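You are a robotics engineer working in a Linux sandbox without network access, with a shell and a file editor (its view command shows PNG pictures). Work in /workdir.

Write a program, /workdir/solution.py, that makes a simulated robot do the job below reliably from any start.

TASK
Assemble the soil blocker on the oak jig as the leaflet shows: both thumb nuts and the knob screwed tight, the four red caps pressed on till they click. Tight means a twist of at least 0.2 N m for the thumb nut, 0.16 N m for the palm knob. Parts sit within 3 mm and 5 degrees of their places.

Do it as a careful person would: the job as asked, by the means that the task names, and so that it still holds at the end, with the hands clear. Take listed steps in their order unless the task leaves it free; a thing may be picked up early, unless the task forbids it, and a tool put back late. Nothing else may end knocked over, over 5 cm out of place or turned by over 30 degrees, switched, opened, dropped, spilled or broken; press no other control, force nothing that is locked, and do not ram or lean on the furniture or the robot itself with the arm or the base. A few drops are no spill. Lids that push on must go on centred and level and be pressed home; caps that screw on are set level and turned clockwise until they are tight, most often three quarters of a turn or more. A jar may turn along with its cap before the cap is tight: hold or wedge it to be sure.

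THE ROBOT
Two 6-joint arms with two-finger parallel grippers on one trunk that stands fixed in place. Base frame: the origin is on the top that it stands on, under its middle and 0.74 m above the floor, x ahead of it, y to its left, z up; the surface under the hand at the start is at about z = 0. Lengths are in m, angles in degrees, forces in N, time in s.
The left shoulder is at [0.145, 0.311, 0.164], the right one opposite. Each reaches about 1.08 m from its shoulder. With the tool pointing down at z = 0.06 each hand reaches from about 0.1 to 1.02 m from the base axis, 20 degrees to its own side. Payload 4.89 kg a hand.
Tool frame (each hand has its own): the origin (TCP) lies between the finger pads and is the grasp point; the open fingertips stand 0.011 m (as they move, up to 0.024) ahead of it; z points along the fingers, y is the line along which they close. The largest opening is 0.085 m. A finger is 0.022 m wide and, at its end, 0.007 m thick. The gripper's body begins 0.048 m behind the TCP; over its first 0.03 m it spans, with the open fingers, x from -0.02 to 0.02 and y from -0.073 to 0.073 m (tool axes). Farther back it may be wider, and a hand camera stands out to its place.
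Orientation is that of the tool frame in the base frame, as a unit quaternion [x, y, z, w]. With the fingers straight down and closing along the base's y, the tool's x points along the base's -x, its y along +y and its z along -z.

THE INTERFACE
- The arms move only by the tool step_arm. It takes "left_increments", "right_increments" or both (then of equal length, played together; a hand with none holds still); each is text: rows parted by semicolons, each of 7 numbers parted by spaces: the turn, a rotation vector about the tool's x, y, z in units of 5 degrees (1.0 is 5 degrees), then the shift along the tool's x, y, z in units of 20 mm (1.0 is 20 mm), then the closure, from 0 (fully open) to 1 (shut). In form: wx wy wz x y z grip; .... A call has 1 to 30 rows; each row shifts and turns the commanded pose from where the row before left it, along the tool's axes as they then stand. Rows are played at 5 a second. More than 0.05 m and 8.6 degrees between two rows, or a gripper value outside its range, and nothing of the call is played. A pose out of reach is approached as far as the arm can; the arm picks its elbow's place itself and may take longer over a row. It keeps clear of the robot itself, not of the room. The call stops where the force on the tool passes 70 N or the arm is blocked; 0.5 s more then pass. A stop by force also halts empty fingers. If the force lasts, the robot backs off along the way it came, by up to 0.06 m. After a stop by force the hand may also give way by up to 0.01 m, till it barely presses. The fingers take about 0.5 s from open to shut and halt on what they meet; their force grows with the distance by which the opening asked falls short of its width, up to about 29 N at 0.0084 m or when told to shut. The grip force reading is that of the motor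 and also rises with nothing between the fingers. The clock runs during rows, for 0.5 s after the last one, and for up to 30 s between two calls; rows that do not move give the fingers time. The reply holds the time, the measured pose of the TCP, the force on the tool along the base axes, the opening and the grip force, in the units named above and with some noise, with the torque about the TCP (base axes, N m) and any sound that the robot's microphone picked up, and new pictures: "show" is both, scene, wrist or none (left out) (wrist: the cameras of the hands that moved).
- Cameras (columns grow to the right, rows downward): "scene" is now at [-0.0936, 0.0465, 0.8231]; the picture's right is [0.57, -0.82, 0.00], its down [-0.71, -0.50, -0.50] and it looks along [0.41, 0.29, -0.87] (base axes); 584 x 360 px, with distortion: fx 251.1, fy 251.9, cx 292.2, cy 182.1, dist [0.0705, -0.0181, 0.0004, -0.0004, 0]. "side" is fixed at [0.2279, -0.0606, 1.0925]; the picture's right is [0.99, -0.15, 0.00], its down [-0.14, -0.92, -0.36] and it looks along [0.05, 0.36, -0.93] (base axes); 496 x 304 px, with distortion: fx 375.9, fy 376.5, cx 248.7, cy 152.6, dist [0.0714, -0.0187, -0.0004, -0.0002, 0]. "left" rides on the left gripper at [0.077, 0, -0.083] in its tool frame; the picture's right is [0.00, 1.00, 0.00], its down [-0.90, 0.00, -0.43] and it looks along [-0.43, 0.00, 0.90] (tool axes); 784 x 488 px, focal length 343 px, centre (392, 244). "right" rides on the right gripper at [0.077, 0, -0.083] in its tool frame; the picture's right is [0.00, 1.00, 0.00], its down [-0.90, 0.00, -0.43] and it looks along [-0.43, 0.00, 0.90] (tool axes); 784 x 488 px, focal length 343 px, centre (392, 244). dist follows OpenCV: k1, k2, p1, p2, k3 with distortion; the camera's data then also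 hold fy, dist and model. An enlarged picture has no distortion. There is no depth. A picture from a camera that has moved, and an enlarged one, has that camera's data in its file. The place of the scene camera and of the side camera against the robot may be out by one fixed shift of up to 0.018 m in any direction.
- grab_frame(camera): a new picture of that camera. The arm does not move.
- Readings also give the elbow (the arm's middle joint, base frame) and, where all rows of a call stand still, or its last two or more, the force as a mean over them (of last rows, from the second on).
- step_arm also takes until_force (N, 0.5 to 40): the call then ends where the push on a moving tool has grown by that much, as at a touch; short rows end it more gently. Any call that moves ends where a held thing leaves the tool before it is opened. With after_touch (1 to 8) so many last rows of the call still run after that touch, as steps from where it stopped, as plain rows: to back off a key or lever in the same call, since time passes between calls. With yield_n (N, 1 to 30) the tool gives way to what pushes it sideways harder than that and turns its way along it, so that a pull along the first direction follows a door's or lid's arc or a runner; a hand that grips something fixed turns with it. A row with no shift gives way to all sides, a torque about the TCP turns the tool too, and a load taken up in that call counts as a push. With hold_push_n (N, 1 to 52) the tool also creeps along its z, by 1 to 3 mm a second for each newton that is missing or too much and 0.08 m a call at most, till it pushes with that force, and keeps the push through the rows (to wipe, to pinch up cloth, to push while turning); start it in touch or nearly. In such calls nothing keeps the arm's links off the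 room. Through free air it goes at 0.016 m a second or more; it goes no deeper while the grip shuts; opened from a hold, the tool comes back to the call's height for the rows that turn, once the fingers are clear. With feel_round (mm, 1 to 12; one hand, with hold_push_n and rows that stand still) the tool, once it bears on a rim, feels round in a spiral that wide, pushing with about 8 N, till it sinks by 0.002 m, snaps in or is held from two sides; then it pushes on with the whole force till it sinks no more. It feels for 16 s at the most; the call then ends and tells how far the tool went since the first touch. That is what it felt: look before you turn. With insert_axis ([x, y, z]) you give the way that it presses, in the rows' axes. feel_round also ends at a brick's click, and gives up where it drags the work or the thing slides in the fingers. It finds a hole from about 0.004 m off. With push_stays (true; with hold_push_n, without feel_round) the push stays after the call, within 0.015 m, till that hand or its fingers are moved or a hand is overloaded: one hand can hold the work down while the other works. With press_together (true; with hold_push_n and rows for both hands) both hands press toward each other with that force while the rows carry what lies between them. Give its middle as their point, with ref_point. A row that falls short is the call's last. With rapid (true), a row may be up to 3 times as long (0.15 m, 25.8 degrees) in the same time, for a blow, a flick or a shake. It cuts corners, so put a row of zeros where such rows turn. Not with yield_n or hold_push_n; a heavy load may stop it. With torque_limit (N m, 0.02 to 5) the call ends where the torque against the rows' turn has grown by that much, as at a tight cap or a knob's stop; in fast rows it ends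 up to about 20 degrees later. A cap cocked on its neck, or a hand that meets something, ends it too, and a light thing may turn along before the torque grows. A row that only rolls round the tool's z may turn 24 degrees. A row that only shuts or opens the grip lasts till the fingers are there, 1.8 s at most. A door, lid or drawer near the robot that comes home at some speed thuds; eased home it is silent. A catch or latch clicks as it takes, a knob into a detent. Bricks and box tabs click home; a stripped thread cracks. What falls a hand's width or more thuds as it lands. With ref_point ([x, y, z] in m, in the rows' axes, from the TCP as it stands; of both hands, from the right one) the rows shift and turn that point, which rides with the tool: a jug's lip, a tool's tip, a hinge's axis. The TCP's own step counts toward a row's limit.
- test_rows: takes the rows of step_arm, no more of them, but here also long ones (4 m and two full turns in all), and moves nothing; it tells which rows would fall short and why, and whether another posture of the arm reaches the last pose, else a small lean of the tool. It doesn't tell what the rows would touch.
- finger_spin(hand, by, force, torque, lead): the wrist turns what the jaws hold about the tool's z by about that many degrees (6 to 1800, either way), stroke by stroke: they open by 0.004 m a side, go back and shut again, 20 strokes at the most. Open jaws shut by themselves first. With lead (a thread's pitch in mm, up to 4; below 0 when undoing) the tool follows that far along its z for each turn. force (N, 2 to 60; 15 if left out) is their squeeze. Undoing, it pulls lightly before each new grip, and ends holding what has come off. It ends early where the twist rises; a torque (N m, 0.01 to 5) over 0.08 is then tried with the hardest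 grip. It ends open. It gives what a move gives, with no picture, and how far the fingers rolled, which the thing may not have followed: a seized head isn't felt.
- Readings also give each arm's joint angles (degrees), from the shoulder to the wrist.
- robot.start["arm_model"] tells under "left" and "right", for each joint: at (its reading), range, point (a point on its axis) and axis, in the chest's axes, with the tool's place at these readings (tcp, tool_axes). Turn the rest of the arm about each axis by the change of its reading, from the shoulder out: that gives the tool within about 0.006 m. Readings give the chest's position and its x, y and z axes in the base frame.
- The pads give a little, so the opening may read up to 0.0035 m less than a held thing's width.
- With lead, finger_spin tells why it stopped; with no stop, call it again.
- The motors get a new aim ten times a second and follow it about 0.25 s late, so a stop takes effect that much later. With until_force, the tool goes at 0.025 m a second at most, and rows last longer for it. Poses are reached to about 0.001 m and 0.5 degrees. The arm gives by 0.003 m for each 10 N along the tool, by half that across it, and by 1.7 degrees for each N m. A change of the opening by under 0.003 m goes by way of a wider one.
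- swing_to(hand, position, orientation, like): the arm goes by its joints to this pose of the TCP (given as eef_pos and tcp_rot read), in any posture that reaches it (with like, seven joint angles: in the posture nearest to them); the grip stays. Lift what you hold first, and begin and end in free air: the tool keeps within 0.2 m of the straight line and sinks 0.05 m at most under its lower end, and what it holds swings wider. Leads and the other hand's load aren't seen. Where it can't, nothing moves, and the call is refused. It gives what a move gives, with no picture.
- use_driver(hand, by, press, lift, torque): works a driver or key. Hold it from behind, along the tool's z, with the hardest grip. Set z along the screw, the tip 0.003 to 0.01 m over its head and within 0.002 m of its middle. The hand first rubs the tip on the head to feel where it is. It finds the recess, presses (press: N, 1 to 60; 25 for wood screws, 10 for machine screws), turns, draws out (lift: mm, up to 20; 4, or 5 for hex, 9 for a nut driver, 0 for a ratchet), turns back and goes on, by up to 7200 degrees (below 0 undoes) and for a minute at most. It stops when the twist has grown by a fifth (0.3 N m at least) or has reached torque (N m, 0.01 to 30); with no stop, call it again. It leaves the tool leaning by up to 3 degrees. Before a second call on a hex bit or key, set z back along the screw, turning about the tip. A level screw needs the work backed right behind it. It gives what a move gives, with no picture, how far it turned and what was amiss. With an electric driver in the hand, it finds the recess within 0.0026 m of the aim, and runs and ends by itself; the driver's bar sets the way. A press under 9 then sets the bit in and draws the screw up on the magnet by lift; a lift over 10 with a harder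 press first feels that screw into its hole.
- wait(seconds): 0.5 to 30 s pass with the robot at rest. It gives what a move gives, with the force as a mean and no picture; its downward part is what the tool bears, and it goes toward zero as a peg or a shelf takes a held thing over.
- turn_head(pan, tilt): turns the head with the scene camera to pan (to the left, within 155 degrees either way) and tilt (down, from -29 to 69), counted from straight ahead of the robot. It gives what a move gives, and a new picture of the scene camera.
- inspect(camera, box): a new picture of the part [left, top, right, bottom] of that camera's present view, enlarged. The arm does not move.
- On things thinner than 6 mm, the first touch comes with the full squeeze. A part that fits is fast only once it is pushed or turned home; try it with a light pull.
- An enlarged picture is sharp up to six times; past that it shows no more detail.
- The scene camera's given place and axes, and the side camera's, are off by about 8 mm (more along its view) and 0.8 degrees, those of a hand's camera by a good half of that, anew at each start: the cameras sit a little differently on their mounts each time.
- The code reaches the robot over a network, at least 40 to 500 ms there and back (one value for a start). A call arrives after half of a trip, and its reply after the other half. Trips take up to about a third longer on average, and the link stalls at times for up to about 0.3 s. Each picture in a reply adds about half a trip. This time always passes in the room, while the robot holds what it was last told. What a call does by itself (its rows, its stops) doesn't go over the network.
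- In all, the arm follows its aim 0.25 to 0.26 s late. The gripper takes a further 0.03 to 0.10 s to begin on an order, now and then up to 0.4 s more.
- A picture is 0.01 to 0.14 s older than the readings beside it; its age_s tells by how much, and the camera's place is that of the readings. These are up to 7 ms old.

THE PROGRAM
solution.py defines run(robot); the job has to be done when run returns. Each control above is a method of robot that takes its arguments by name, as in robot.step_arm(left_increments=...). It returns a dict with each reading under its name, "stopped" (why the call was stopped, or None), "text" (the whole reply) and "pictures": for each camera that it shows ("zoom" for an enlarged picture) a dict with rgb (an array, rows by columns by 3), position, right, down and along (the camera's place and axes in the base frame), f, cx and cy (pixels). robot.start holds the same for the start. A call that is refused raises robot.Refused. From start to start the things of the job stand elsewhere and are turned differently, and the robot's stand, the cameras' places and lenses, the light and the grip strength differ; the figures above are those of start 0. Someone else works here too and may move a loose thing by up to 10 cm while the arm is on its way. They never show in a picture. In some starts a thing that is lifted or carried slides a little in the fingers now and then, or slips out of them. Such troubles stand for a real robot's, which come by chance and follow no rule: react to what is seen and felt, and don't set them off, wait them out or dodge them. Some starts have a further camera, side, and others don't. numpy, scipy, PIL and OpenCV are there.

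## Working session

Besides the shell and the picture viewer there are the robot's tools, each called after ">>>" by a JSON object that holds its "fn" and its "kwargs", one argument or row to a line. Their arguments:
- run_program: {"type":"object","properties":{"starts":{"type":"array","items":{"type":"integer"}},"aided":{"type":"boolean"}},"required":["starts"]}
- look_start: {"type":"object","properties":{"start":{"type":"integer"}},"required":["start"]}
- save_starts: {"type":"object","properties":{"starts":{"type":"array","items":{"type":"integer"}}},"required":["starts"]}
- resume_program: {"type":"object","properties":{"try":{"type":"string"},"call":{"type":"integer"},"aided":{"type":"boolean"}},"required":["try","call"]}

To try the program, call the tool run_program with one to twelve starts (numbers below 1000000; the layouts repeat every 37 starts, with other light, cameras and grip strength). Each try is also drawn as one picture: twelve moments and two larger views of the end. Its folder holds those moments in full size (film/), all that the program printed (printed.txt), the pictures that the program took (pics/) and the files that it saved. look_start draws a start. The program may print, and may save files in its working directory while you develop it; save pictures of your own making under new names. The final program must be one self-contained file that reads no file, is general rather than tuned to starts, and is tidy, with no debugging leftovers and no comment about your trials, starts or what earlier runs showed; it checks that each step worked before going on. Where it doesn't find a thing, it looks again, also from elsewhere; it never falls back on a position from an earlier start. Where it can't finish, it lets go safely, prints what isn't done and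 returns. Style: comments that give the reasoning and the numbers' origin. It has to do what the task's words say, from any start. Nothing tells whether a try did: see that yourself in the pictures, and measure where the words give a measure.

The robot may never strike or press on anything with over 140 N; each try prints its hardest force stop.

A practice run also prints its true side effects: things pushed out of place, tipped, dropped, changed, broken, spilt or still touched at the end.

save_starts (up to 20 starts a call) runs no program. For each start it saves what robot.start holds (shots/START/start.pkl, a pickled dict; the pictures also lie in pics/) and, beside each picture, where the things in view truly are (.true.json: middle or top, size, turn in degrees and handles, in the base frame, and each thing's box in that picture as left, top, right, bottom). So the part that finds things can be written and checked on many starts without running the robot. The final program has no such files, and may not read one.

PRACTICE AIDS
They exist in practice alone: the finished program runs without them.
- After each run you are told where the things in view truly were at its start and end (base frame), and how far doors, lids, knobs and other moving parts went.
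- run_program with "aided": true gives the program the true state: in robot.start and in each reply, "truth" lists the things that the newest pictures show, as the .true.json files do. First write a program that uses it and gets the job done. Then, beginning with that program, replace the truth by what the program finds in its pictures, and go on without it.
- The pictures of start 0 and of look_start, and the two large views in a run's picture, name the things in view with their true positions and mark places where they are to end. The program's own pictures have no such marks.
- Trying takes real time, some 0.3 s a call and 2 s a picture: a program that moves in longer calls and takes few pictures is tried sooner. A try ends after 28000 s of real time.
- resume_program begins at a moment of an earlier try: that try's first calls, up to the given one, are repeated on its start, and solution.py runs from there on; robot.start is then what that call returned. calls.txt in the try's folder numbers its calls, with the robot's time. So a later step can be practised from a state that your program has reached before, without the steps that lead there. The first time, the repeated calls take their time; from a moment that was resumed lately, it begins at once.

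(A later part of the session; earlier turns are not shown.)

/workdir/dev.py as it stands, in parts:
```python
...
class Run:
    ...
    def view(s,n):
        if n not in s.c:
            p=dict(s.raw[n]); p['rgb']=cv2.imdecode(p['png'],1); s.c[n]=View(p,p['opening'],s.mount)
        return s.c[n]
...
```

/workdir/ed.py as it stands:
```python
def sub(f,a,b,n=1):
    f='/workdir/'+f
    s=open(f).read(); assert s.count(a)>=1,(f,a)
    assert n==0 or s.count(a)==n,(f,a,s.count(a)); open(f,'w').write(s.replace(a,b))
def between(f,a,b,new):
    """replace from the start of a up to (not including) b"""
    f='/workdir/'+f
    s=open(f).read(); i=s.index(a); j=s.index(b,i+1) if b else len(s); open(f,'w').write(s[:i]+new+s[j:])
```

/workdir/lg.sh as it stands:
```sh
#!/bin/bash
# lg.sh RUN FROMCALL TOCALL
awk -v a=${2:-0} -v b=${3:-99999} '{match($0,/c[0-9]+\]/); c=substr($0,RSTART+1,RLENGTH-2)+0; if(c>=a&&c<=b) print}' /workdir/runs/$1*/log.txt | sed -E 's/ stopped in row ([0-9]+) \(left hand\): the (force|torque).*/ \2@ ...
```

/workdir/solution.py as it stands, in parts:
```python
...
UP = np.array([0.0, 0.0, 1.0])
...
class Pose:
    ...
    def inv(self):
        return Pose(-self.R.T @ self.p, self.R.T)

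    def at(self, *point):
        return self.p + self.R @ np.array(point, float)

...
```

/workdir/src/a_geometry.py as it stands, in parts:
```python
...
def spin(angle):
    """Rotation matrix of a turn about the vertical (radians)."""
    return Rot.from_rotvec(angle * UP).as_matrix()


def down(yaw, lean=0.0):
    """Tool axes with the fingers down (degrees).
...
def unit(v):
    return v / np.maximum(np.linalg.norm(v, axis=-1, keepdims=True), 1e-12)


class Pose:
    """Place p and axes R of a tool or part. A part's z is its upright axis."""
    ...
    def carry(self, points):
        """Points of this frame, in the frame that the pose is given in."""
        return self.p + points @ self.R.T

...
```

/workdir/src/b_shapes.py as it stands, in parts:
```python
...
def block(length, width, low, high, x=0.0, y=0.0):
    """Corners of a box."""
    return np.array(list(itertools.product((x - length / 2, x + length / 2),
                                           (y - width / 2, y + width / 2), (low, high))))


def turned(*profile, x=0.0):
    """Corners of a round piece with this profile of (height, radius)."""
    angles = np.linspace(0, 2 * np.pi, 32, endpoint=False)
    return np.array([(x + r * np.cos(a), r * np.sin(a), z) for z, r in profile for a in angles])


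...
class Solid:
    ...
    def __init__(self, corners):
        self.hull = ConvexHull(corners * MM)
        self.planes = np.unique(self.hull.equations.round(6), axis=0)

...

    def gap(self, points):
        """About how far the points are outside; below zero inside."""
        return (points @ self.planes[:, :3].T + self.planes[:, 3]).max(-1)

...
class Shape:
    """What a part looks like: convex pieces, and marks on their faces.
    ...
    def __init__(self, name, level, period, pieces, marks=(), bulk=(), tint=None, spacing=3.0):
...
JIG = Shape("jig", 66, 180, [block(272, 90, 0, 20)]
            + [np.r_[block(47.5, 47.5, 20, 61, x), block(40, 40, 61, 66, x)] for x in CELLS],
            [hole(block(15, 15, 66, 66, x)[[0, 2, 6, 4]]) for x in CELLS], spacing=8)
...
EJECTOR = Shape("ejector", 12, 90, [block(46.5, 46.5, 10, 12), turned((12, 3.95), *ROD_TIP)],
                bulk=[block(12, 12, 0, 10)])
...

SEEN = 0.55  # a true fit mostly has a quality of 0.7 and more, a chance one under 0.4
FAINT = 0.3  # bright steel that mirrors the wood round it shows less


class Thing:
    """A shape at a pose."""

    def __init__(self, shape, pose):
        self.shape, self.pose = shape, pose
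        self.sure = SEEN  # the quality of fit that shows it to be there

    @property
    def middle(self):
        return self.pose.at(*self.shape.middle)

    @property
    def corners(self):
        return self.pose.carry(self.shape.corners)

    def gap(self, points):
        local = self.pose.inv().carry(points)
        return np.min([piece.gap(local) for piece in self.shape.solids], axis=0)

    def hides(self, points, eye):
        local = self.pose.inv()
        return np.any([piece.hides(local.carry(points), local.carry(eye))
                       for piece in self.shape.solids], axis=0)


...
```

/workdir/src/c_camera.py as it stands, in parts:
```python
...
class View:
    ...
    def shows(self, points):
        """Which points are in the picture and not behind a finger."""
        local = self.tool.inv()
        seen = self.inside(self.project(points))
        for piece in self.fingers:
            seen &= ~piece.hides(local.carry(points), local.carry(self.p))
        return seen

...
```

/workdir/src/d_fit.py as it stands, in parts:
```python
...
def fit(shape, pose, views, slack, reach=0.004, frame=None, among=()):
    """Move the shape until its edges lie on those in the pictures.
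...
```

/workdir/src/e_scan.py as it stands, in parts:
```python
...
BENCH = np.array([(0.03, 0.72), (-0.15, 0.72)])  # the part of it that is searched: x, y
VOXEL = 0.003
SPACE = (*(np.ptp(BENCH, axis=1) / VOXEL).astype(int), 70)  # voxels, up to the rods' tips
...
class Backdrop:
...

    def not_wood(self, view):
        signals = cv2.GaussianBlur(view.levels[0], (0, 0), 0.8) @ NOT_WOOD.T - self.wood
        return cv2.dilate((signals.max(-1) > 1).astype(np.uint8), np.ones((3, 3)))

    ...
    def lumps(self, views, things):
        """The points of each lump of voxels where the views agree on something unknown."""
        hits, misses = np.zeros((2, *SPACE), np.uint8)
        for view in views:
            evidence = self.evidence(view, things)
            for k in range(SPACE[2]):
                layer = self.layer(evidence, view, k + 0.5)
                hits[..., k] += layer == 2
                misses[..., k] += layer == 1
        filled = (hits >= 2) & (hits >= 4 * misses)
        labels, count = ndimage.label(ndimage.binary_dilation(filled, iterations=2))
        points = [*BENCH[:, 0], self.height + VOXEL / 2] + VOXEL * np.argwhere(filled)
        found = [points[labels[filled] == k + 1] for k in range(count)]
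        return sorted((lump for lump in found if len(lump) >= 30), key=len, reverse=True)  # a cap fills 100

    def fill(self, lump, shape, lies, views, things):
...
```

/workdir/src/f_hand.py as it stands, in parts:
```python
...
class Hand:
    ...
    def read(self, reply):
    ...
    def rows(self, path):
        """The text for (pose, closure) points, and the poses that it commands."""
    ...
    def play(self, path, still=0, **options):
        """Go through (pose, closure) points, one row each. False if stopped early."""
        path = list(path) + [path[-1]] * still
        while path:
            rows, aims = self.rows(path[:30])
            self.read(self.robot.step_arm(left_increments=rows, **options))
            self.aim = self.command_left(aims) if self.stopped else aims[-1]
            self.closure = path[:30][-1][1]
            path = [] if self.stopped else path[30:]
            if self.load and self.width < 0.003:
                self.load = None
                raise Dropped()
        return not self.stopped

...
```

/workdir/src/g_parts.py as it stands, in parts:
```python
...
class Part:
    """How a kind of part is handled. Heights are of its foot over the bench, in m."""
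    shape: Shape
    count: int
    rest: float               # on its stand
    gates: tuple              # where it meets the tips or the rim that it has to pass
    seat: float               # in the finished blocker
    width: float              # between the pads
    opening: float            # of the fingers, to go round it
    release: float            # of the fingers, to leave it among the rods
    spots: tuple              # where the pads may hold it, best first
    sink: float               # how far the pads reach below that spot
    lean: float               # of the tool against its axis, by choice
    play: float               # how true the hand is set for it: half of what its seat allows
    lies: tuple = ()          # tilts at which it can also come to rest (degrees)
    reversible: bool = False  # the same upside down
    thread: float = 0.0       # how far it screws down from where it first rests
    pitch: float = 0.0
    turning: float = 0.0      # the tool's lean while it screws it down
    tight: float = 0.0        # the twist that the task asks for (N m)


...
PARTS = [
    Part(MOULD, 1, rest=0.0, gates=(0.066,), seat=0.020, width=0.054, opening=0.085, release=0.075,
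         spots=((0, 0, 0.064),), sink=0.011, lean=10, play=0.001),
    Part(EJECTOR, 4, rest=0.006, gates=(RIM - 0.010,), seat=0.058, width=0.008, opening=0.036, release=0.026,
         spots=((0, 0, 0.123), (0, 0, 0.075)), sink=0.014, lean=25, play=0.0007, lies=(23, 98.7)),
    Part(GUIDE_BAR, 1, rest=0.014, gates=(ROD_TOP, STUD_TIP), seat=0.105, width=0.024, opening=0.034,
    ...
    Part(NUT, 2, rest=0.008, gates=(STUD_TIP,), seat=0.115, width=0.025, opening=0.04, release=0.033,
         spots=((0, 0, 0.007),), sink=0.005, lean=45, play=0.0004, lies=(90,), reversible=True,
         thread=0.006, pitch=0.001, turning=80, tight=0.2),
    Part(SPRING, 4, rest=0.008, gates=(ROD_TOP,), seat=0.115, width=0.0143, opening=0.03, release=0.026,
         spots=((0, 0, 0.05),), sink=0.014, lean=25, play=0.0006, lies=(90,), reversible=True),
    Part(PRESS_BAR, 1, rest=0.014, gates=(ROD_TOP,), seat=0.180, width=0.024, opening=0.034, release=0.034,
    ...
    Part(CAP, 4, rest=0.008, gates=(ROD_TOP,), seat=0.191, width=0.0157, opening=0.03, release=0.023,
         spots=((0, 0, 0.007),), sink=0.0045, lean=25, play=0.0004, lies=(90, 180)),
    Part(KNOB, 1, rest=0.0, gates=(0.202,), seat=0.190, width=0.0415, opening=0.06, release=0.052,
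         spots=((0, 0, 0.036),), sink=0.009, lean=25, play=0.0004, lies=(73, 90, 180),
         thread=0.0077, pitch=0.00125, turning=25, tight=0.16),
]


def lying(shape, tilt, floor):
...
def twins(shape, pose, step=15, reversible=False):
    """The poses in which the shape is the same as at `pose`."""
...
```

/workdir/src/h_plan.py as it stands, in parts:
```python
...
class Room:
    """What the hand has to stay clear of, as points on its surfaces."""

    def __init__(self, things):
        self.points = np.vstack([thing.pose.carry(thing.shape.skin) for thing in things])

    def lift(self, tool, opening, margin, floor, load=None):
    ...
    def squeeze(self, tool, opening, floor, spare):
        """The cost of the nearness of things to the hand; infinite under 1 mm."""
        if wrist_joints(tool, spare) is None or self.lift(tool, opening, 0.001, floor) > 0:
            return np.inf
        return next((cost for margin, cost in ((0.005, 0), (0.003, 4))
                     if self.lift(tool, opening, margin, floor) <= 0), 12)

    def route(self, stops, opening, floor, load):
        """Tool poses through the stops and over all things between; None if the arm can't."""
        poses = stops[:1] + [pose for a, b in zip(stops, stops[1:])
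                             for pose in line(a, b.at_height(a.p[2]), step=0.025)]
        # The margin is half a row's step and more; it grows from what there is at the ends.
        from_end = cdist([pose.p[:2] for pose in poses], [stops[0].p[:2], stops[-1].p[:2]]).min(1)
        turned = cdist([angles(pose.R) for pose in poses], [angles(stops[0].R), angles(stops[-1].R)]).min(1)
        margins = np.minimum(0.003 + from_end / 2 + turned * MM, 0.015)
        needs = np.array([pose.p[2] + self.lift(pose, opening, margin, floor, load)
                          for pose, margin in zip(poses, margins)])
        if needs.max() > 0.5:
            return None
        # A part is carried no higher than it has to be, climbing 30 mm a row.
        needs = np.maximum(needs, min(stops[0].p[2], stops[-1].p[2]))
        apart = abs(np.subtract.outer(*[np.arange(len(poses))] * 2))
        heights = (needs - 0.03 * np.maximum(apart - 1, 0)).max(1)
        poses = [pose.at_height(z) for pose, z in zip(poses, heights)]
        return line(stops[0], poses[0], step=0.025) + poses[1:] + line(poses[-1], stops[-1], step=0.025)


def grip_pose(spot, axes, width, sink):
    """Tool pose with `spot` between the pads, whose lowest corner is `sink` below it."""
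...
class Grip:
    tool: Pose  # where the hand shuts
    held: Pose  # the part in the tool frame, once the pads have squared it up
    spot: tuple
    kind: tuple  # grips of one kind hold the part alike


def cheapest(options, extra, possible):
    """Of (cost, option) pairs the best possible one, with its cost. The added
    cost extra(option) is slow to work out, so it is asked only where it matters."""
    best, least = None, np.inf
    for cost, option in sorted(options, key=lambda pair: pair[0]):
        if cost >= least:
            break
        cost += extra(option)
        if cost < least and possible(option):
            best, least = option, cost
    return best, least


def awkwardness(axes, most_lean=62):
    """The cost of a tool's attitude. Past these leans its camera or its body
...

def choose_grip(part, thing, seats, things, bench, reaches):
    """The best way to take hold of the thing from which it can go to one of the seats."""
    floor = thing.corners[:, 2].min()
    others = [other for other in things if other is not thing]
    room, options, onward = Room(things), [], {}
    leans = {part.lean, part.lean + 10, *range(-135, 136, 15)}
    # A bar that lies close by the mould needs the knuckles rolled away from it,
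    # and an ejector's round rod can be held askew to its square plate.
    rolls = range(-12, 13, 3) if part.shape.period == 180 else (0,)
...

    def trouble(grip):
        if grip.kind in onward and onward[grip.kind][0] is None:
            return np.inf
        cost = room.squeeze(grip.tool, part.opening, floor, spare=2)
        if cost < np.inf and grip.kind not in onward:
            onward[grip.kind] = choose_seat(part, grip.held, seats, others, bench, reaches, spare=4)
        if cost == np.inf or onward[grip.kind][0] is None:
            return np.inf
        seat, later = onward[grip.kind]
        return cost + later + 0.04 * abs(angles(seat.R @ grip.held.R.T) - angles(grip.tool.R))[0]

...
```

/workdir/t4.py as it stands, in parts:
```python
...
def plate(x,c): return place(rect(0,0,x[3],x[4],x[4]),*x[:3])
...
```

View /workdir/start0/pics/000_side.png

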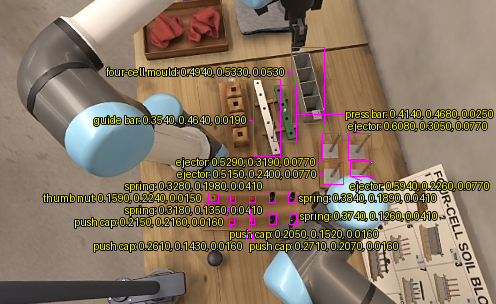

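```bash
cd /workdir; ls runs | tail -20; ls runs/036_start5 runs/036_start5/film | head -40; cat t34.py t35.py | head -60; cat t15.py
```

```text
027_start5
027_start6
027_start7
028_start0
029_start0
030_start0
031_start0
032_start0
033_start0
033_start2
034_start0
035_start0
035_start2
035_start8
036_start0
036_start1
036_start2
036_start3
036_start4
036_start5
runs/036_start5:
calls.txt
film
film.png
fits.pkl
log.txt
pics
printed.txt
solution.py
states.pkl
views.pkl

runs/036_start5/film:
00_0s.png
01_30s.png
02_100s.png
03_132s.png
04_226s.png
05_302s.png
06_424s.png
07_529s.png
08_780s.png
09_996s.png
10_1381s.png
11_1463s.png
from dev import *
R=Run('035_start8'); f=[f for f in R.fits if f['who']=='examine'][-1]; V=[R.view(n) for n in (149,150,151)]; j=job_at('035_start8',1586)
j.loose[PARTS[-1]]=[]; j.fitted[PARTS[-1]]=[]
best=None
for z0,r1,zh in [(29.5,11.6,29.6),(22,17,29.6),(23.5,18,29.6),(24,20,29.6),(25,17,29.6),(24,18,31),(24,20,31),(25,20,30.5),(23,16,29.6)]:
    S=Shape("knob", 42, 0, [turned((0, 11.5), (z0, 11.5)),turned((z0,11.5),(zh,r1)),turned((zh, 20.75), (42.3, 20.75), (45, 14), (46, 5))], tint=DARK)
    p,q=fit(S,Pose(*f['end']),V,(3,3,3,5,5,5),among=j.things()); print(z0,r1,zh,round(q,2),fmt(p))
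    if not best or q>best[0]: best=(q,S,p)
ims=[draw(v,[best[1:]],k=1) for v in V]
for s in range(0,20,2):
    try: views=survey(s)
    except Exception as e: print(s,e); continue
    B=Backdrop(views,[],0.001); odd=(B.plain==0)
    x=BENCH[0,0]+VOXEL*np.array([np.argmax(odd[150:,int((y+0.15)/VOXEL)])+150 for y in (-0.05,0.05,0.12)])
    y=[BENCH[1,0]+VOXEL*(60+np.argmin(odd[int((xx-0.03)/VOXEL),60:])) for xx in (0.58,0.66)]
    print(s,'front',x*1000,'side',np.array(y)*1000)
tile(ims,3,w=520)
from dev import *
def ortho(views,frame,w,h,z,k=2):
    x,y=np.meshgrid(np.arange(-w*k,w*k)/k/1000,np.arange(h*k,-h*k,-1)/k/1000); P=frame.carry(np.dstack([x,y,0*x])); P[...,2]=z
    out=[]
    for v in views:
        q=v.project(P); im=cv2.remap(v.rgb,q[...,0].astype(np.float32),q[...,1].astype(np.float32),cv2.INTER_CUBIC).astype(float)
        im[~v.inside(q)|v.on_fingers(q)]=np.nan; out.append(im)
    im=np.nan_to_num(np.nanmedian(out,axis=0))
    for t in range(-w//20*20,w,20): im[:,(t+w)*k:(t+w)*k+1]*=0.8 if t else 0.3
    for t in range(-h//20*20,h,20): im[(h-t)*k:(h-t)*k+1]*=0.8 if t else 0.3
    return im
R=Run('036_start1'); j=job_at('036_start1',19); L=lambda i:np.array([t.pose.p for t in j.loose[PARTS[i]]])
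d=L(4).mean(0)-L(6).mean(0); tray=Pose(L(6).mean(0),spin(np.arctan2(d[1],d[0]))); print(tray.inv().carry(np.vstack([L(4),L(6),L(3)]))*1000)
stand=Pose(L(1).mean(0),spin(j.loose[PARTS[1]][0].pose.yaw)); rest=Pose((L(2)[0]+L(5)[0])/2,spin(j.loose[PARTS[2]][0].pose.yaw))
print(rest.inv().carry(np.vstack([L(2),L(5)]))*1000)
late=[R.view(n) for n in (90,91,92,93)]; early=[R.view(n) for n in range(9)]
ims=[ortho(late,tray,200,80,j.bench+0.008),ortho(early,stand,200,80,j.bench+0.016),ortho(late+early[:0],rest,200,80,j.bench+0.014),cv2.resize(late[0].rgb,None,fx=0.655,fy=0.655)]
tile(ims,2)
from dev import *
NAMES={'four-cell mould':0,'ejector':1,'guide bar':2,'thumb nut':3,'spring':4,'press bar':5,'push cap':6,'palm knob':7}
J=Pose([.2627,.47,0],spin(np.pi/2))
def seats(part):
    xs={4:CELLS,2:[STUD,-STUD],1:[0]}[part.count]
    return [J@Pose([x*MM,0,part.seat]) for x in xs]
def layout(s):
    L={p:[] for p in PARTS}
    for t in truth(s):
        if t['name'] in NAMES:
            p=PARTS[NAMES[t['name']]]; L[p].append(Thing(p.shape,Pose([*t['centre'][:2],p.rest],spin(np.radians(t['yaw'])))))
    return L
if __name__=='__main__':
  for s in map(int,sys.argv[1:]):
    L=layout(s); fixed=[Thing(JIG,J)]; out=[]; t0=time.time()
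    for part in PARTS:
        row=[]
        for seat in seats(part):
            if L[part]:
                th=L[part][0]; things=fixed+[t for l in L.values() for t in l]
                g=choose_grip(part,th,[seat],things,0,lambda *a:True)
                L[part].pop(0)
                if g is None: row.append('NONE')
                else:
                    things.remove(th); st,c=choose_seat(part,g.held,[seat],things,0,lambda *a:True); T=st@g.held.inv()
                    r=Room(things).route([g.tool,T.shifted(UP*(part.gates[0]-part.seat+.02))],part.width,0.055,Thing(part.shape,g.held))
                    a=angles(g.tool.R).round().astype(int)
                    row.append(f"{a[0]},{a[1]},{a[2]}/{Room(things+[th]).squeeze(g.tool,part.opening,part.rest,2)}>{angles(T.R)[0]:.0f}/{Room(things).squeeze(T,part.release,0,1)}"+('' if r else '!'))
            fixed.append(Thing(part.shape,seat))
        out.append(part.shape.name[:3]+' '+' '.join(row))
    print(s,f'{time.time()-t0:.0f}s',' | '.join(out))
```

```bash
cd /workdir; cat runs/036_start5/printed.txt | head -30; W=150 ./lg.sh 036_start5 0 330 | grep -v settle | head -120
```

```text
mould 1: it has slid in the fingers
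mould 1: it slipped from the fingers
ejector 3: it slipped from the fingers
ejector 4: it was not found
ejector 4: it was not found
ejector 4: it was not found
ejector 4: it was not found
ejector 4: it was not found
ejector 4: it was not found
ejector 4: it was not found
ejector 4: it was not found
stopped: too many tries have failed
not done: 1 x ejector
not done: 1 x guide bar
not done: 2 x thumb nut
not done: 4 x spring
not done: 1 x press bar
not done: 4 x cap
not done: 1 x knob
[ 38 c19] take_stock 
[ 38 c19] -> bench 1.4 jig [262.8 470.6 1.4] y90.0 t0.0 mould:1 ejector:4 guide bar:1 thumb nut:2 spring:4 press bar:1 cap:4 knob:1
[ 38 c19] step mould 0
[ 38 c24] test: left hand would fall short: row 2 (row 2: the arm would meet the robot's body; short by 0.004 m and 0.0 degrees; no clear posture reac
[ 77 c27] fit close_in mould v9 q0.91 [522. 523.9 0.7] y86.4 t0.0 d[ 0. -0.4 -0. ] true [522. 524. 53.] foot 0 y-94.0 t0
[ 77 c27] pick mould
[ 86 c32] fit refit mould v10 q1.00 [521.2 523.6 29.5] y-93.3 t0.3 d[-0.1 0.7 -0.1] true [521. 523. 81.] foot 29 y-93.0 t0
[ 86 c32] held True slid [-0.7 -0.2 -0.1] turn [ 0. -0.2 0. ]
[ 86 c32] -> True tool [-93.6 0. 10. ] kind (0, 10, 0) w 0.0539
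[ 86 c32] insert mould
[ 93 c35] fit refit mould v11 q1.00 [261.8 470.4 92.4] y-90.0 t0.1 d[-0.1 0.7 -0.1] true [262. 470. 144.] foot 91 y-90.0 t1
[ 93 c35] held True slid [-0.8 -0.1 -0.1] turn [-0. -0.1 -0.1]
[ 100 c37] step: [262.7 470.3 101.6] [-0.7, -0.6, -2.2] 0.0539 force@18
[ 103 c39] fit refit mould v12 q0.48 [262.8 466.1 77.6] y-89.6 t4.1 d[ 0.3 -0.8 0. ] true [263. 471. 124.] foot 72 y-90.0 t0
[ 103 c39] held False slid [-0.4 -0.2 -5.3] turn [ 0.1 -0.4 -0. ]
[ 103 c39] ! insert Setback('it has slid in the fingers')
[ 103 c39] ! step Setback('it has slid in the fingers')
[ 103 c39] set_down mould
[ 114 c42] step: [522. 523.5 116.3] [1.1, -0.3, -4.7] 0.0539 force@9
[ 118 c44] step mould 0
[ 118 c44] search mould
[ 144 c56] take_stock 
[ 144 c56] -> bench 1.4 jig [262.8 470.6 1.4] y90.0 t0.0 mould:0 ejector:4 guide bar:1 thumb nut:2 spring:4 press bar:1 cap:4 knob:1
[ 192 c65] fit examine mould v19 q0.82 [510.6 510.8 15.5] y178.4 t8.3 d[ 0.1 0.3 -0.4] true [518. 510. 67.] foot -4 y-2.0 t8
[ 192 c65] -> ['[510.6 510.8 15.5] y178.4 t8.3']
[ 200 c73] fit close_in mould v20 q0.93 [510.3 510.6 15.5] y178.5 t8.4 d[-0.1 -0.2 -0. ] true [518. 510. 67.] foot -4 y-2.0 t8
[ 200 c73] pick mould
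[ 210 c77] step: [519.7 508. 119.7] [0.4, -0.1, -0.5] 0.0 stopped in row 6 (left hand): the held thing left the tool; the commanded pose is now the me
[ 210 c77] ! pick Dropped()
[ 210 c77] ! step Dropped()
[ 212 c78] step mould 0
[ 212 c78] search mould
[ 239 c90] take_stock 
[ 239 c90] -> bench 1.4 jig [262.8 470.6 1.4] y90.0 t0.0 mould:0 ejector:4 guide bar:1 thumb nut:2 spring:4 press bar:1 cap:4 knob:1
[ 286 c99] fit examine mould v27 q0.82 [511.3 506.2 15.5] y179.1 t8.2 d[-0.2 0.1 0. ] true [519. 505. 67.] foot -4 y-1.0 t8
[ 286 c99] -> ['[511.3 506.2 15.5] y179.1 t8.2']
[ 294 c107] fit close_in mould v28 q0.93 [511.1 506.4 15.5] y179.1 t8.4 d[-0. 0.1 -0.1] true [519. 505. 67.] foot -4 y-1.0 t8
[ 294 c107] pick mould
[ 305 c113] fit refit mould v29 q0.93 [511.5 506.3 44.1] y-0.8 t7.7 d[-0.2 -0.1 -0. ] true [519. 505. 96.] foot 25 y-1.0 t8
[ 305 c113] held True slid [-0.3 -0.1 -0. ] turn [-0. -0.9 0.1]
[ 305 c113] -> True tool [-1. 0.5 18.3] kind (0, 10, 0) w 0.0541
[ 305 c113] insert mould
[ 312 c116] fit refit mould v30 q1.00 [262.4 470.7 91.6] y-89.9 t0.1 d[-0.2 -0.3 -0. ] true [263. 470. 143.] foot 89 y-90.0 t1
[ 312 c116] held True slid [ 0.1 -0.2 -0. ] turn [ 0.1 -0.8 0.1]
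[ 319 c118] step: [263. 473. 97.1] [0.0, -0.7, -2.7] 0.0541 force@19
[ 319 c118] -> tool [-90. 0. 11.] off [-0. 0.8 -0.8] click False
[ 330 c123] fit measure mould v31 q0.79 [262.7 470.7 21. ] y-90.0 t0.0 d[-0.1 -0.7 -0.4] true [263. 471. 73.] foot 20 y-90.0 t0
[ 330 c123] step ejector 0
[ 330 c124] fit measure mould v32 q0.79 [262.7 470.7 21.1] y-90.0 t0.0 d[-0. 0. -0.4] true [263. 471. 73.] foot 20 y-90.0 t0
[ 339 c129] fit close_in ejector v33 q0.96 [501.2 320. 6.5] y88.6 t0.1 d[ 0. -0.1 0. ] true [501. 320. 77.] foot 6 y-92.0 t0
[ 339 c129] pick ejector
[ 348 c134] fit refit ejector v34 q0.92 [500.9 319.7 36.4] y-1.2 t0.0 d[ 0.1 -0.1 -0. ] true [501. 319. 107.] foot 36 y-91.0 t0
[ 348 c134] held True slid [ 0. -0.1 -0. ] turn [-0. -0.1 0.1]
[ 348 c134] -> True tool [-1.4 -0. 30. ] kind (0, 30, 0) w 0.0081
[ 348 c134] insert ejector
[ 355 c137] fit refit ejector v35 q0.91 [263.3 547.6 111. ] y-0.0 t0.5 d[ 0.3 -0.1 0. ] true [264. 547. 182.] foot 110 y-90.0 t0
[ 355 c137] held True slid [ 0.6 -0.1 0. ] turn [ 0. 0.3 -0.1]
[ 362 c140] step: [265. 546.5 193.3] [0.5, 0.7, 0.4] 0.0081 force@13
[ 362 c140] -> tool [ 0.1 0.1 29.5] off [ 0.1 -0.2 -0.8] click False
[ 369 c145] fit measure rod v36 q0.78 [263. 547.3 59.5] y-0.0 t0.0 d[ 0.3 -0. 0. ] true [263. 546. 129.] foot 58 y-90.0 t0
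[ 369 c145] step ejector 1
[ 369 c146] fit measure mould v37 q0.80 [262.6 470.6 21. ] y-90.0 t0.0 d[-0. -0.1 -0.4] true [263. 471. 73.] foot 20 y-90.0 t0
[ 380 c152] fit close_in ejector v38 q0.97 [581.3 317.9 6.5] y88.7 t0.0 d[ 0.3 -0.2 -0. ] true [581. 318. 77.] foot 6 y-92.0 t0
[ 380 c152] pick ejector
[ 394 c161] fit refit ejector v39 q0.99 [581.2 318.5 36.2] y88.7 t0.2 d[ 0.2 0.7 -0. ] true [581. 318. 107.] foot 36 y-91.0 t0
[ 394 c161] held True slid [ 0.8 -0.1 0. ] turn [-0.1 0.1 0.2]
[ 394 c161] -> True tool [88.7 0. 25. ] kind (0, 25, 0) w 0.0078
[ 394 c161] insert ejector
[ 401 c164] fit refit ejector v40 q0.90 [262.1 496.1 109.8] y-0.1 t0.0 d[ 0.1 -0.1 0. ] true [263. 496. 180.] foot 109 y180.0 t0
[ 401 c164] held True slid [0.1 0. 0. ] turn [-0.1 0. 0.1]
[ 407 c166] step: [265.3 495.5 194.6] [-0.1, -0.3, 1.7] 0.0078 force@13
[ 407 c166] -> tool [-0.3 0.2 25. ] off [-0.2 0.1 -1. ] click False
[ 414 c171] fit measure rod v41 q0.72 [263. 496.2 59.5] y-0.2 t0.0 d[ 0.5 -0.1 0. ] true [263. 495. 129.] foot 58 y180.0 t0
[ 414 c171] step ejector 2
[ 414 c172] fit measure mould v42 q0.82 [262.7 470.7 21. ] y-90.0 t0.0 d[ 0.1 0.1 -0.4] true [263. 471. 73.] foot 20 y-90.0 t0
[ 424 c177] fit close_in ejector v43 q0.96 [499. 240.1 6.5] y88.6 t0.1 d[-0.1 0. 0. ] true [499. 240. 77.] foot 6 y-92.0 t0
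[ 424 c177] pick ejector
[ 434 c183] fit refit ejector v44 q0.91 [498.7 240.3 36.3] y-6.4 t0.3 d[ 0.4 -0. -0. ] true [499. 240. 105.] foot 34 y-97.0 t0
[ 434 c183] held True slid [ 0.6 -0. -0. ] turn [-0. 0.3 -5. ]
[ 434 c183] -> True tool [-1.4 -0. 24.9] kind (0, 25, 0) w 0.0081
[ 434 c183] insert ejector
[ 439 c185] step: [407.6 320.3 212.3] [-0.3, 0.3, 0.0] 0.0001 stopped in row 12 (left hand): the held thing left the tool; the commanded pose is now t
[ 439 c185] ! insert Dropped()
[ 439 c185] ! step Dropped()
[ 441 c186] step ejector 2
[ 446 c189] fit measure mould v45 q0.83 [262.8 470.5 21. ] y-90.0 t0.0 d[ 0. -0.2 -0.4] true [263. 471. 73.] foot 20 y-90.0 t0
[ 446 c189] search ejector
[ 471 c201] take_stock 
[ 471 c201] -> bench 1.4 jig [262.8 470.6 1.4] y90.0 t0.0 mould:0 ejector:1 guide bar:1 thumb nut:2 spring:4 press bar:1 cap:4 knob:1
[ 545 c225] take_stock 
[ 545 c225] -> bench 1.4 jig [262.8 470.6 1.4] y90.0 t0.0 mould:0 ejector:1 guide bar:1 thumb nut:2 spring:4 press bar:1 cap:4 knob:1
[ 545 c225] -> ['[578.9 238.1 6.7] y88.6 t0.0']
[ 587 c232] fit close_in ejector v58 q0.97 [579.5 237.9 6.7] y88.5 t0.1 d[ 0.6 -0.1 -0. ] true [579. 238. 77.] foot 6 y-92.0 t0
[ 587 c232] pick ejector
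[ 599 c239] fit refit ejector v59 q0.96 [580. 238. 36.1] y88.8 t0.0 d[ 0.3 0.5 -0. ] true [580. 237. 107.] foot 36 y-91.0 t0
[ 599 c239] held True slid [ 0.4 -0.1 -0. ] turn [-0.2 -0.1 0.4]
[ 599 c239] -> True tool [88.5 -0. 25.1] kind (0, 25, 0) w 0.0079
[ 599 c239] insert ejector
[ 606 c242] fit refit ejector v60 q0.94 [263.5 443.9 109.9] y0.3 t0.3 d[ 0.2 -0.1 0. ] true [264. 444. 180.] foot 109 y-180.0 t0
[ 606 c242] held True slid [0.3 0. 0. ] turn [-0.1 0.1 0.4]
[ 615 c246] step: [265. 443.9 195.2] [0.3, 0.3, 0.8] 0.0079 force@13
[ 615 c246] -> tool [-0.5 0.1 24.7] off [ 0.3 -0.3 -0.7] click False
[ 622 c251] fit measure rod v61 q0.72 [263.8 444.3 59.5] y-0.1 t0.0 d[ 0.7 -0.2 0. ] true [264. 444. 129.] foot 58 y180.0 t0
[ 622 c251] step ejector 3
[ 622 c252] fit measure mould v62 q0.83 [262.7 470.5 21. ] y-90.0 t0.0 d[-0.1 0. -0.4] true [263. 471. 73.] foot 20 y-90.0 t0
[ 622 c252] search ejector
[ 668 c276] take_stock 
[ 668 c276] -> bench 1.4 jig [262.8 470.6 1.4] y90.0 t0.0 mould:0 ejector:0 guide bar:1 thumb nut:2 spring:4 press bar:1 cap:4 knob:1
[ 719 c285] fit examine ejector v73 q0.54 [464.5 305.9 25.1] y-105.8 t99.0 d[ 0.2 0.3 -0.7] true [395. 326. 14.] foot -20 y164.0 t99
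[ 719 c285] -> ['[464.5 305.9 25.1] y-105.8 t99.0']
[ 734 c290] fit close_in ejector v74 q0.43 [465.3 306.7 25.1] y-104.8 t99.1 d[ 0.5 -0.4 0. ] true [395. 326. 14.] foot -20 y164.0 t99
[ 734 c290] pick ejector
[ 744 c296] fit refit ejector v75 q0.66 [464.6 307.5 58.1] y172.5 t100.1 d[-0.3 -0.2 1.5] true [395. 326. 45.] foot 11 y163.0 t99
[ 744 c296] held True slid [ 1.5 -0.2 0. ] turn [-0.1 -1.1 -0. ]
[ 744 c296] -> True tool [-14.8 1.3 5.9] kind (1, 105, 0) w 0.0075
[ 744 c296] set_down ejector
[ 756 c298] step: [522.2 522.8 39.9] [-1.1, -0.6, 0.0] 0.0075 force@17
[ 760 c300] search ejector
[ 786 c312] take_stock 
[ 786 c312] -> bench 1.4 jig [262.8 470.6 1.4] y90.0 t0.0 mould:0 ejector:0 guide bar:1 thumb nut:2 spring:4 press bar:1 cap:3 knob:1
```

```bash
cd /workdir; for r in 035_start0 035_start2 035_start8 036_start0 036_start1 036_start2 036_start3 036_start4; do echo "== $r"; cat runs/$r/printed.txt | head -8; grep -E "held (True|False)" runs/$r/log.txt | grep -vE "slid \[ ?-?0\.[0-9]* +-?0\.[0-9]* +-?0\.[0-9]* ?\]" | cut -c1-120 | head -8; grep -i "left the tool" runs/$r/log.txt | cut -c1-200; done
```

```text
== 035_start0
ejector 4: it slipped from the fingers
ejector 4: it was not found
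ejector 4: it was not found
ejector 4: it was not found
ejector 4: it was not found
ejector 4: it was not found
ejector 4: it was not found
ejector 4: it was not found
[   253 c133]    step: [593.5 227.6 362.7] [1.0, 0.0, -0.4] 0.0 heard: thud stopped in row 11 (left hand): the held thing left the tool; the commanded pose is now t
== 035_start2
thumb nut 1: it does not get tight
thumb nut 1: it is not on its seat
thumb nut 1: it lies where the hand cannot take it
thumb nut 1: it does not go onto its seat
thumb nut 1: it does not go onto its seat
thumb nut 1: it does not go onto its seat
thumb nut 1: it does not go onto its seat
thumb nut 1: it does not go onto its seat
== 035_start8
thumb nut 2: it does not get tight
knob 1: it has slid in the fingers
knob 1: it has slid in the fingers
knob 1: it is not on its seat
knob 1: it lies where the hand cannot take it
knob 1: it lies where the hand cannot take it
knob 1: it lies where the hand cannot take it
knob 1: it lies where the hand cannot take it
[   395 c209]   held True slid [-1.3 -0.1  0.1] turn [ 0.   1.2 -0.3]
[   405 c213]   held True slid [-1.4 -0.2 -0.1] turn [ 0.1  0.1 -0.3]
[  2202 c1317]   held True slid [ 1.9 -0.   0.1] turn [-0.1  5.1  0.2]
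[  2387 c1437]   held False slid [ 0.6 -0.3 -2.4] turn [ 0.  -7.8 -0.1]
[  2469 c1480]   held True slid [-0.7 -0.2 -3. ] turn [-0.1 -4.4 -0.1]
== 036_start0
[  1262 c632]   held True slid [-0.1  0.1 -2.4] turn [-0.   0.2  0.1]
[  1480 c778]   held True slid [-1.5  0.2 -0. ] turn [-0.  -0.  -4.1]
== 036_start1
[  1914 c1056]   held True slid [ 0.4  0.2 -3.3] turn [-0.  -0.4 -0.1]
[  2126 c1189]   held True slid [ 2.4  0.1 -0. ] turn [-0.  -0.   0.2]
== 036_start2
== 036_start3
== 036_start4
```

```bash
cd /workdir; python t35.py
```

```text
[[ 85.46  31.86   0.98]
 [ 85.54 -32.04   1.02]
 [142.6  -31.91   1.13]
 [142.58  32.1   -1.22]
 [-28.43 -31.95  -0.08]
 [-28.44  32.01   0.01]
 [ 28.39  31.92   0.01]
 [ 28.48 -31.98   0.06]
 [-85.2  -31.75  -0.05]
 [-85.18  32.01   0.04]]
[[ -0.13  29.95   0.26]
 [  0.13 -29.95  -0.26]]/workdir/t35.py:8: RuntimeWarning: All-NaN slice encountered
  im=np.nan_to_num(np.nanmedian(out,axis=0))
```

View /workdir/v/m1.png

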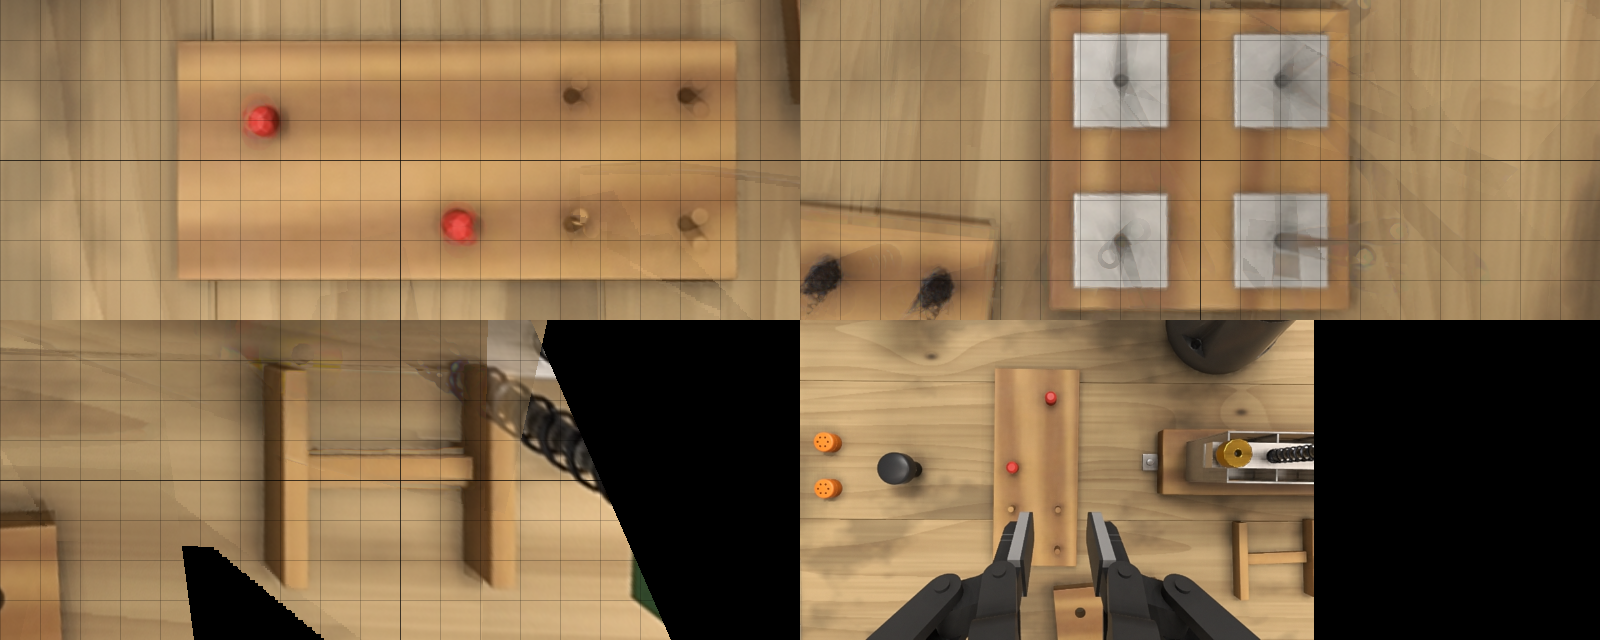

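```bash
cd /workdir; cp -r src src_036plus; cat > e21.py <<'EOF'
from ed import *
# ---- shapes: the stands
sub('src/b_shapes.py','''

SEEN = 0.55''','''# The wooden stands: of the small parts, from the caps' middle; of the ejectors; of the bars.
TRAY = Shape("tray", 8, 360, [block(279, 119, 0, 8, x=28.5)]
             + [block(7, 7, 8, 38, x, y) for x in (85.5, 142.5) for y in (-32, 32)])
RACK = Shape("rack", 16, 90, [block(150, 150, 0, 16)])
TRESTLE = Shape("trestle", 14, 180, [block(100, 12, 0, 8)] + [block(12, 110, 0, 14, x) for x in (-51, 51)])

SEEN = 0.55''')
sub('src/b_shapes.py','''    def gap(self, points):
        local = self.pose.inv().carry(points)''','''    @property
    def skin(self):
        return self.pose.carry(self.shape.skin)

    def gap(self, points):
        local = self.pose.inv().carry(points)''')

# ---- backdrop
sub('src/e_scan.py','''    def not_wood(self, view):''','''    def plain_under(self, points):
        cells = np.round((points[:, :2] - BENCH[:, 0]) / VOXEL).astype(int)
        return ((cells >= 0) & (cells < SPACE[:2])).all() and self.plain[tuple(cells.T)].all()

    def not_wood(self, view):''')
sub('src/e_scan.py','''        return sorted((lump for lump in found if len(lump) >= 30), key=len, reverse=True)  # a cap fills 100
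''','''        # A cap fills about 100 voxels. What floats in the air is a link of the arm.
        return [lump for lump in found if len(lump) >= 30
                and (lump[:, 2].min() < self.height + 0.03 or any(t.gap(lump).min() < 0.015 for t in things))]
''')

# ---- hand
sub('src/f_hand.py','''            rows, aims = self.rows(path[:30])
''','''            rows, aims = self.rows(path[:30])
            width = self.width
''')
sub('src/f_hand.py','''            if self.load and self.width < 0.003:
''','''            if self.load and (self.width < width - 0.004 or "left the tool" in (self.stopped or "")):
''')

# ---- parts
sub('src/g_parts.py','''    lies: tuple = ()          # tilts at which it can also come to rest (degrees)''',
'''    lies: tuple = ()          # tilts at which it can also rest (degrees); it is laid down at the first''')
sub('src/g_parts.py','lies=(23, 98.7)','lies=(98.7, 23)')
sub('src/g_parts.py','lies=(73, 90, 180)','lies=(90, 71, 180)')
sub('src/g_parts.py','spots=((0, 0, 0.007),), sink=0.005,','spots=((0, 0, 0.007), (0, 0, 0.013)), sink=0.005,')
sub('src/g_parts.py','spots=((0, 0, 0.007),), sink=0.0045,','spots=((0, 0, 0.007), (0, 0, 0.013)), sink=0.0045,')
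sub('src/g_parts.py','spots=((0, 0, 0.05),),','spots=((0, 0, 0.05), (0, 0, 0.033)),')
sub('src/g_parts.py''','''turning=25, tight=0.16),
]
''','''turning=25, tight=0.16),
]
PART = {part.shape: part for part in PARTS}
''')
s=open('/workdir/src/g_parts.py').read().rstrip('\n')
s+='''


def recognise(part, guesses, views, among, bench):
    """The pose near one of the guesses at which the part fits the views best, and its quality."""
    shape = part.shape

    def trial(guess, slack, reach=0.004):
        pose, quality = fit(shape, guess, views, slack, reach, among=among)
        skin = pose.carry(shape.skin)
        if (np.isnan(quality) or skin[:, 2].min() < bench - 0.005
                or any((other.gap(skin) < -0.002).mean() > 0.2 for other in among if other.shape is not JIG)):
            return pose, 0.0
        # A few edges fit by chance, so most of the part has to be in the pictures.
        return pose, quality * min(np.mean([view.shows(skin) for view in views]) / 0.7, 1)

    pose, _ = max((trial(guess, (6, 6, 6, 10, 10, 10), 0.008 if shape.size > 0.06 else 0.004)
                   for guess in guesses), key=lambda f: f[1])
    rolls = np.radians((0, 10, -10, 20, -20) if shape is EJECTOR else (0,))
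    pose, quality = max((trial(pose @ Pose([0, 0, 0], spin(roll)), (4, 4, 4, 5, 5, 5)) for roll in rolls),
                        key=lambda f: f[1])
    # A tilt that moves its far end by under 3.5 mm is more likely the fit's error.
    error = min((pose.tilt - tilt for tilt in (0, *part.lies, 180)), key=abs)
    if shape.size < 0.1 and abs(np.radians(error)) * shape.size < 0.0035:
        turn = Rot.from_rotvec(np.radians(error) * unit(np.cross(pose.R[:, 2], UP)))
        return trial(pose.turned(pose.at(*shape.middle), turn.as_matrix()), (3, 3, 3, 0, 0, 3))
    return pose, quality


'''
open('/workdir/src/g_parts.py','w').write(s)

# ---- plan
sub('src/h_plan.py','''    def __init__(self, things):
        self.points = np.vstack([thing.pose.carry(thing.shape.skin) for thing in things])
''','''    def __init__(self, things, floor=-np.inf):
        points = np.vstack([thing.skin for thing in things])
        self.points = points[points[:, 2] > floor + 0.002]
''')
sub('src/h_plan.py','''        # A part is carried no higher than it has to be, climbing 30 mm a row.
        needs = np.maximum(needs, min(stops[0].p[2], stops[-1].p[2]))
''','''        # A part is carried no higher than it has to be, so that it cannot fall
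        # far; the empty hand stays high. Either climbs 30 mm a row.
        needs = np.maximum(needs, (min if load else max)(stops[0].p[2], stops[-1].p[2]))
''')
sub('src/h_plan.py','''    spot: tuple
    kind: tuple  # grips''','''    spot: tuple
    opening: float
    kind: tuple  # grips''')
between('src/h_plan.py','def choose_grip(','    def trouble(grip):','''def grips(part, thing, floor):
    """The ways to take hold of the thing, each with its cost."""
    leans = {part.lean, part.lean + 10, *range(-135, 136, 15)}
    # A bar that lies close by the mould needs the knuckles rolled away from it,
    # and an ejector's round rod can be held askew to its square plate.
    rolls = range(-12, 13, 3) if part.shape.period == 180 else (0,)
    skews = range(0, 90, 15) if part.shape is EJECTOR else (0,)
    # Next to something else the fingers open less, or also stop just above the spot.
    manners = [(0, part.opening, part.sink), (15, part.width + 0.005, part.sink),
               (60, part.width + 0.005, -min(0.003, part.width / 5))]
    for twin in twins(part.shape, thing.pose, reversible=part.reversible):
        for (rank, spot), lean, roll, skew in itertools.product(enumerate(part.spots), leans, rolls, skews):
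            axes, point = twin.R @ down(skew, lean), twin.at(*spot)
            turn = Rot.from_rotvec(np.radians(roll) * twin.R[:, 0]).as_matrix()
            overhang = np.linalg.norm((point - thing.middle)[:2])  # its weight twists it in the pads
            cost = (awkwardness(turn @ axes) + 0.5 * abs(lean - part.lean) + 15 * rank + 10 * bool(skew)
                    + 500 * overhang)
            # The lower fingertip stays just over what the thing rests on.
            depth = point[2] - floor - 0.0007 - abs((turn @ axes)[2, 1]) * (part.width / 2 + 0.008)
            for extra, opening, sink in manners if cost < np.inf and depth > -0.003 else ():
                tool = grip_pose(point, axes, part.width, min(sink, depth))
                yield cost + extra, Grip(tool.turned(point, turn), tool.inv() @ twin, spot, opening,
                                         (rank, lean, skew, sink))


def choose_grip(part, thing, seats, things, bench, reaches, failed=()):
    """The best grip from which the thing can go to one of the seats, unlike the failed ones."""
    floor = max(thing.corners[:, 2].min(), bench)
    others = [other for other in things if other is not thing]
    room, onward = Room(things, floor), {}
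    options = [(cost + 50 * sum(alike(grip, other) for other in failed), grip)
               for cost, grip in grips(part, thing, floor)]

''')
sub('src/h_plan.py','room.squeeze(grip.tool, part.opening, floor, spare=2)','room.squeeze(grip.tool, grip.opening, floor, spare=2)')
sub('src/h_plan.py','''def cheapest(''','''def alike(a, b):
    """Whether two grips bring the fingers down in about the same places."""
    return (np.linalg.norm(a.tool.p - b.tool.p) < 0.02 and abs(a.tool.R[:, 1] @ b.tool.R[:, 1]) > 0.9
            and (a.opening, a.kind[-1]) == (b.opening, b.kind[-1]))


def cheapest(''')
EOF
python e21.py; grep -n "def press_home" -A16 src/i_job.py | head -5; grep -h "stopped in row" runs/036_start5/log.txt | cut -c1-220 | awk 'NR==1||NR==3'; grep -h "left the tool" -r runs/036_start5/calls.txt | head -2 | cut -c1-300
```

```text
374:    def press_home(self, cap):
375-        """Press on a cap with the shut fingertips till it clicks or is all the way down."""
376-        hand = self.hand
377-        hand.shut()
378-        top = cap.pose.at(0, 0, 0.015)
[   100 c37]    step: [262.7 470.3 101.6] [-0.7, -0.6, -2.2] 0.0539 stopped in row 18 (left hand): the force on the tool changed by as much as was asked; the commanded 
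[   210 c77]    step: [519.7 508.  119.7] [0.4, -0.1, -0.5] 0.0 stopped in row 6 (left hand): the held thing left the tool; the commanded pose is now the measured o
```

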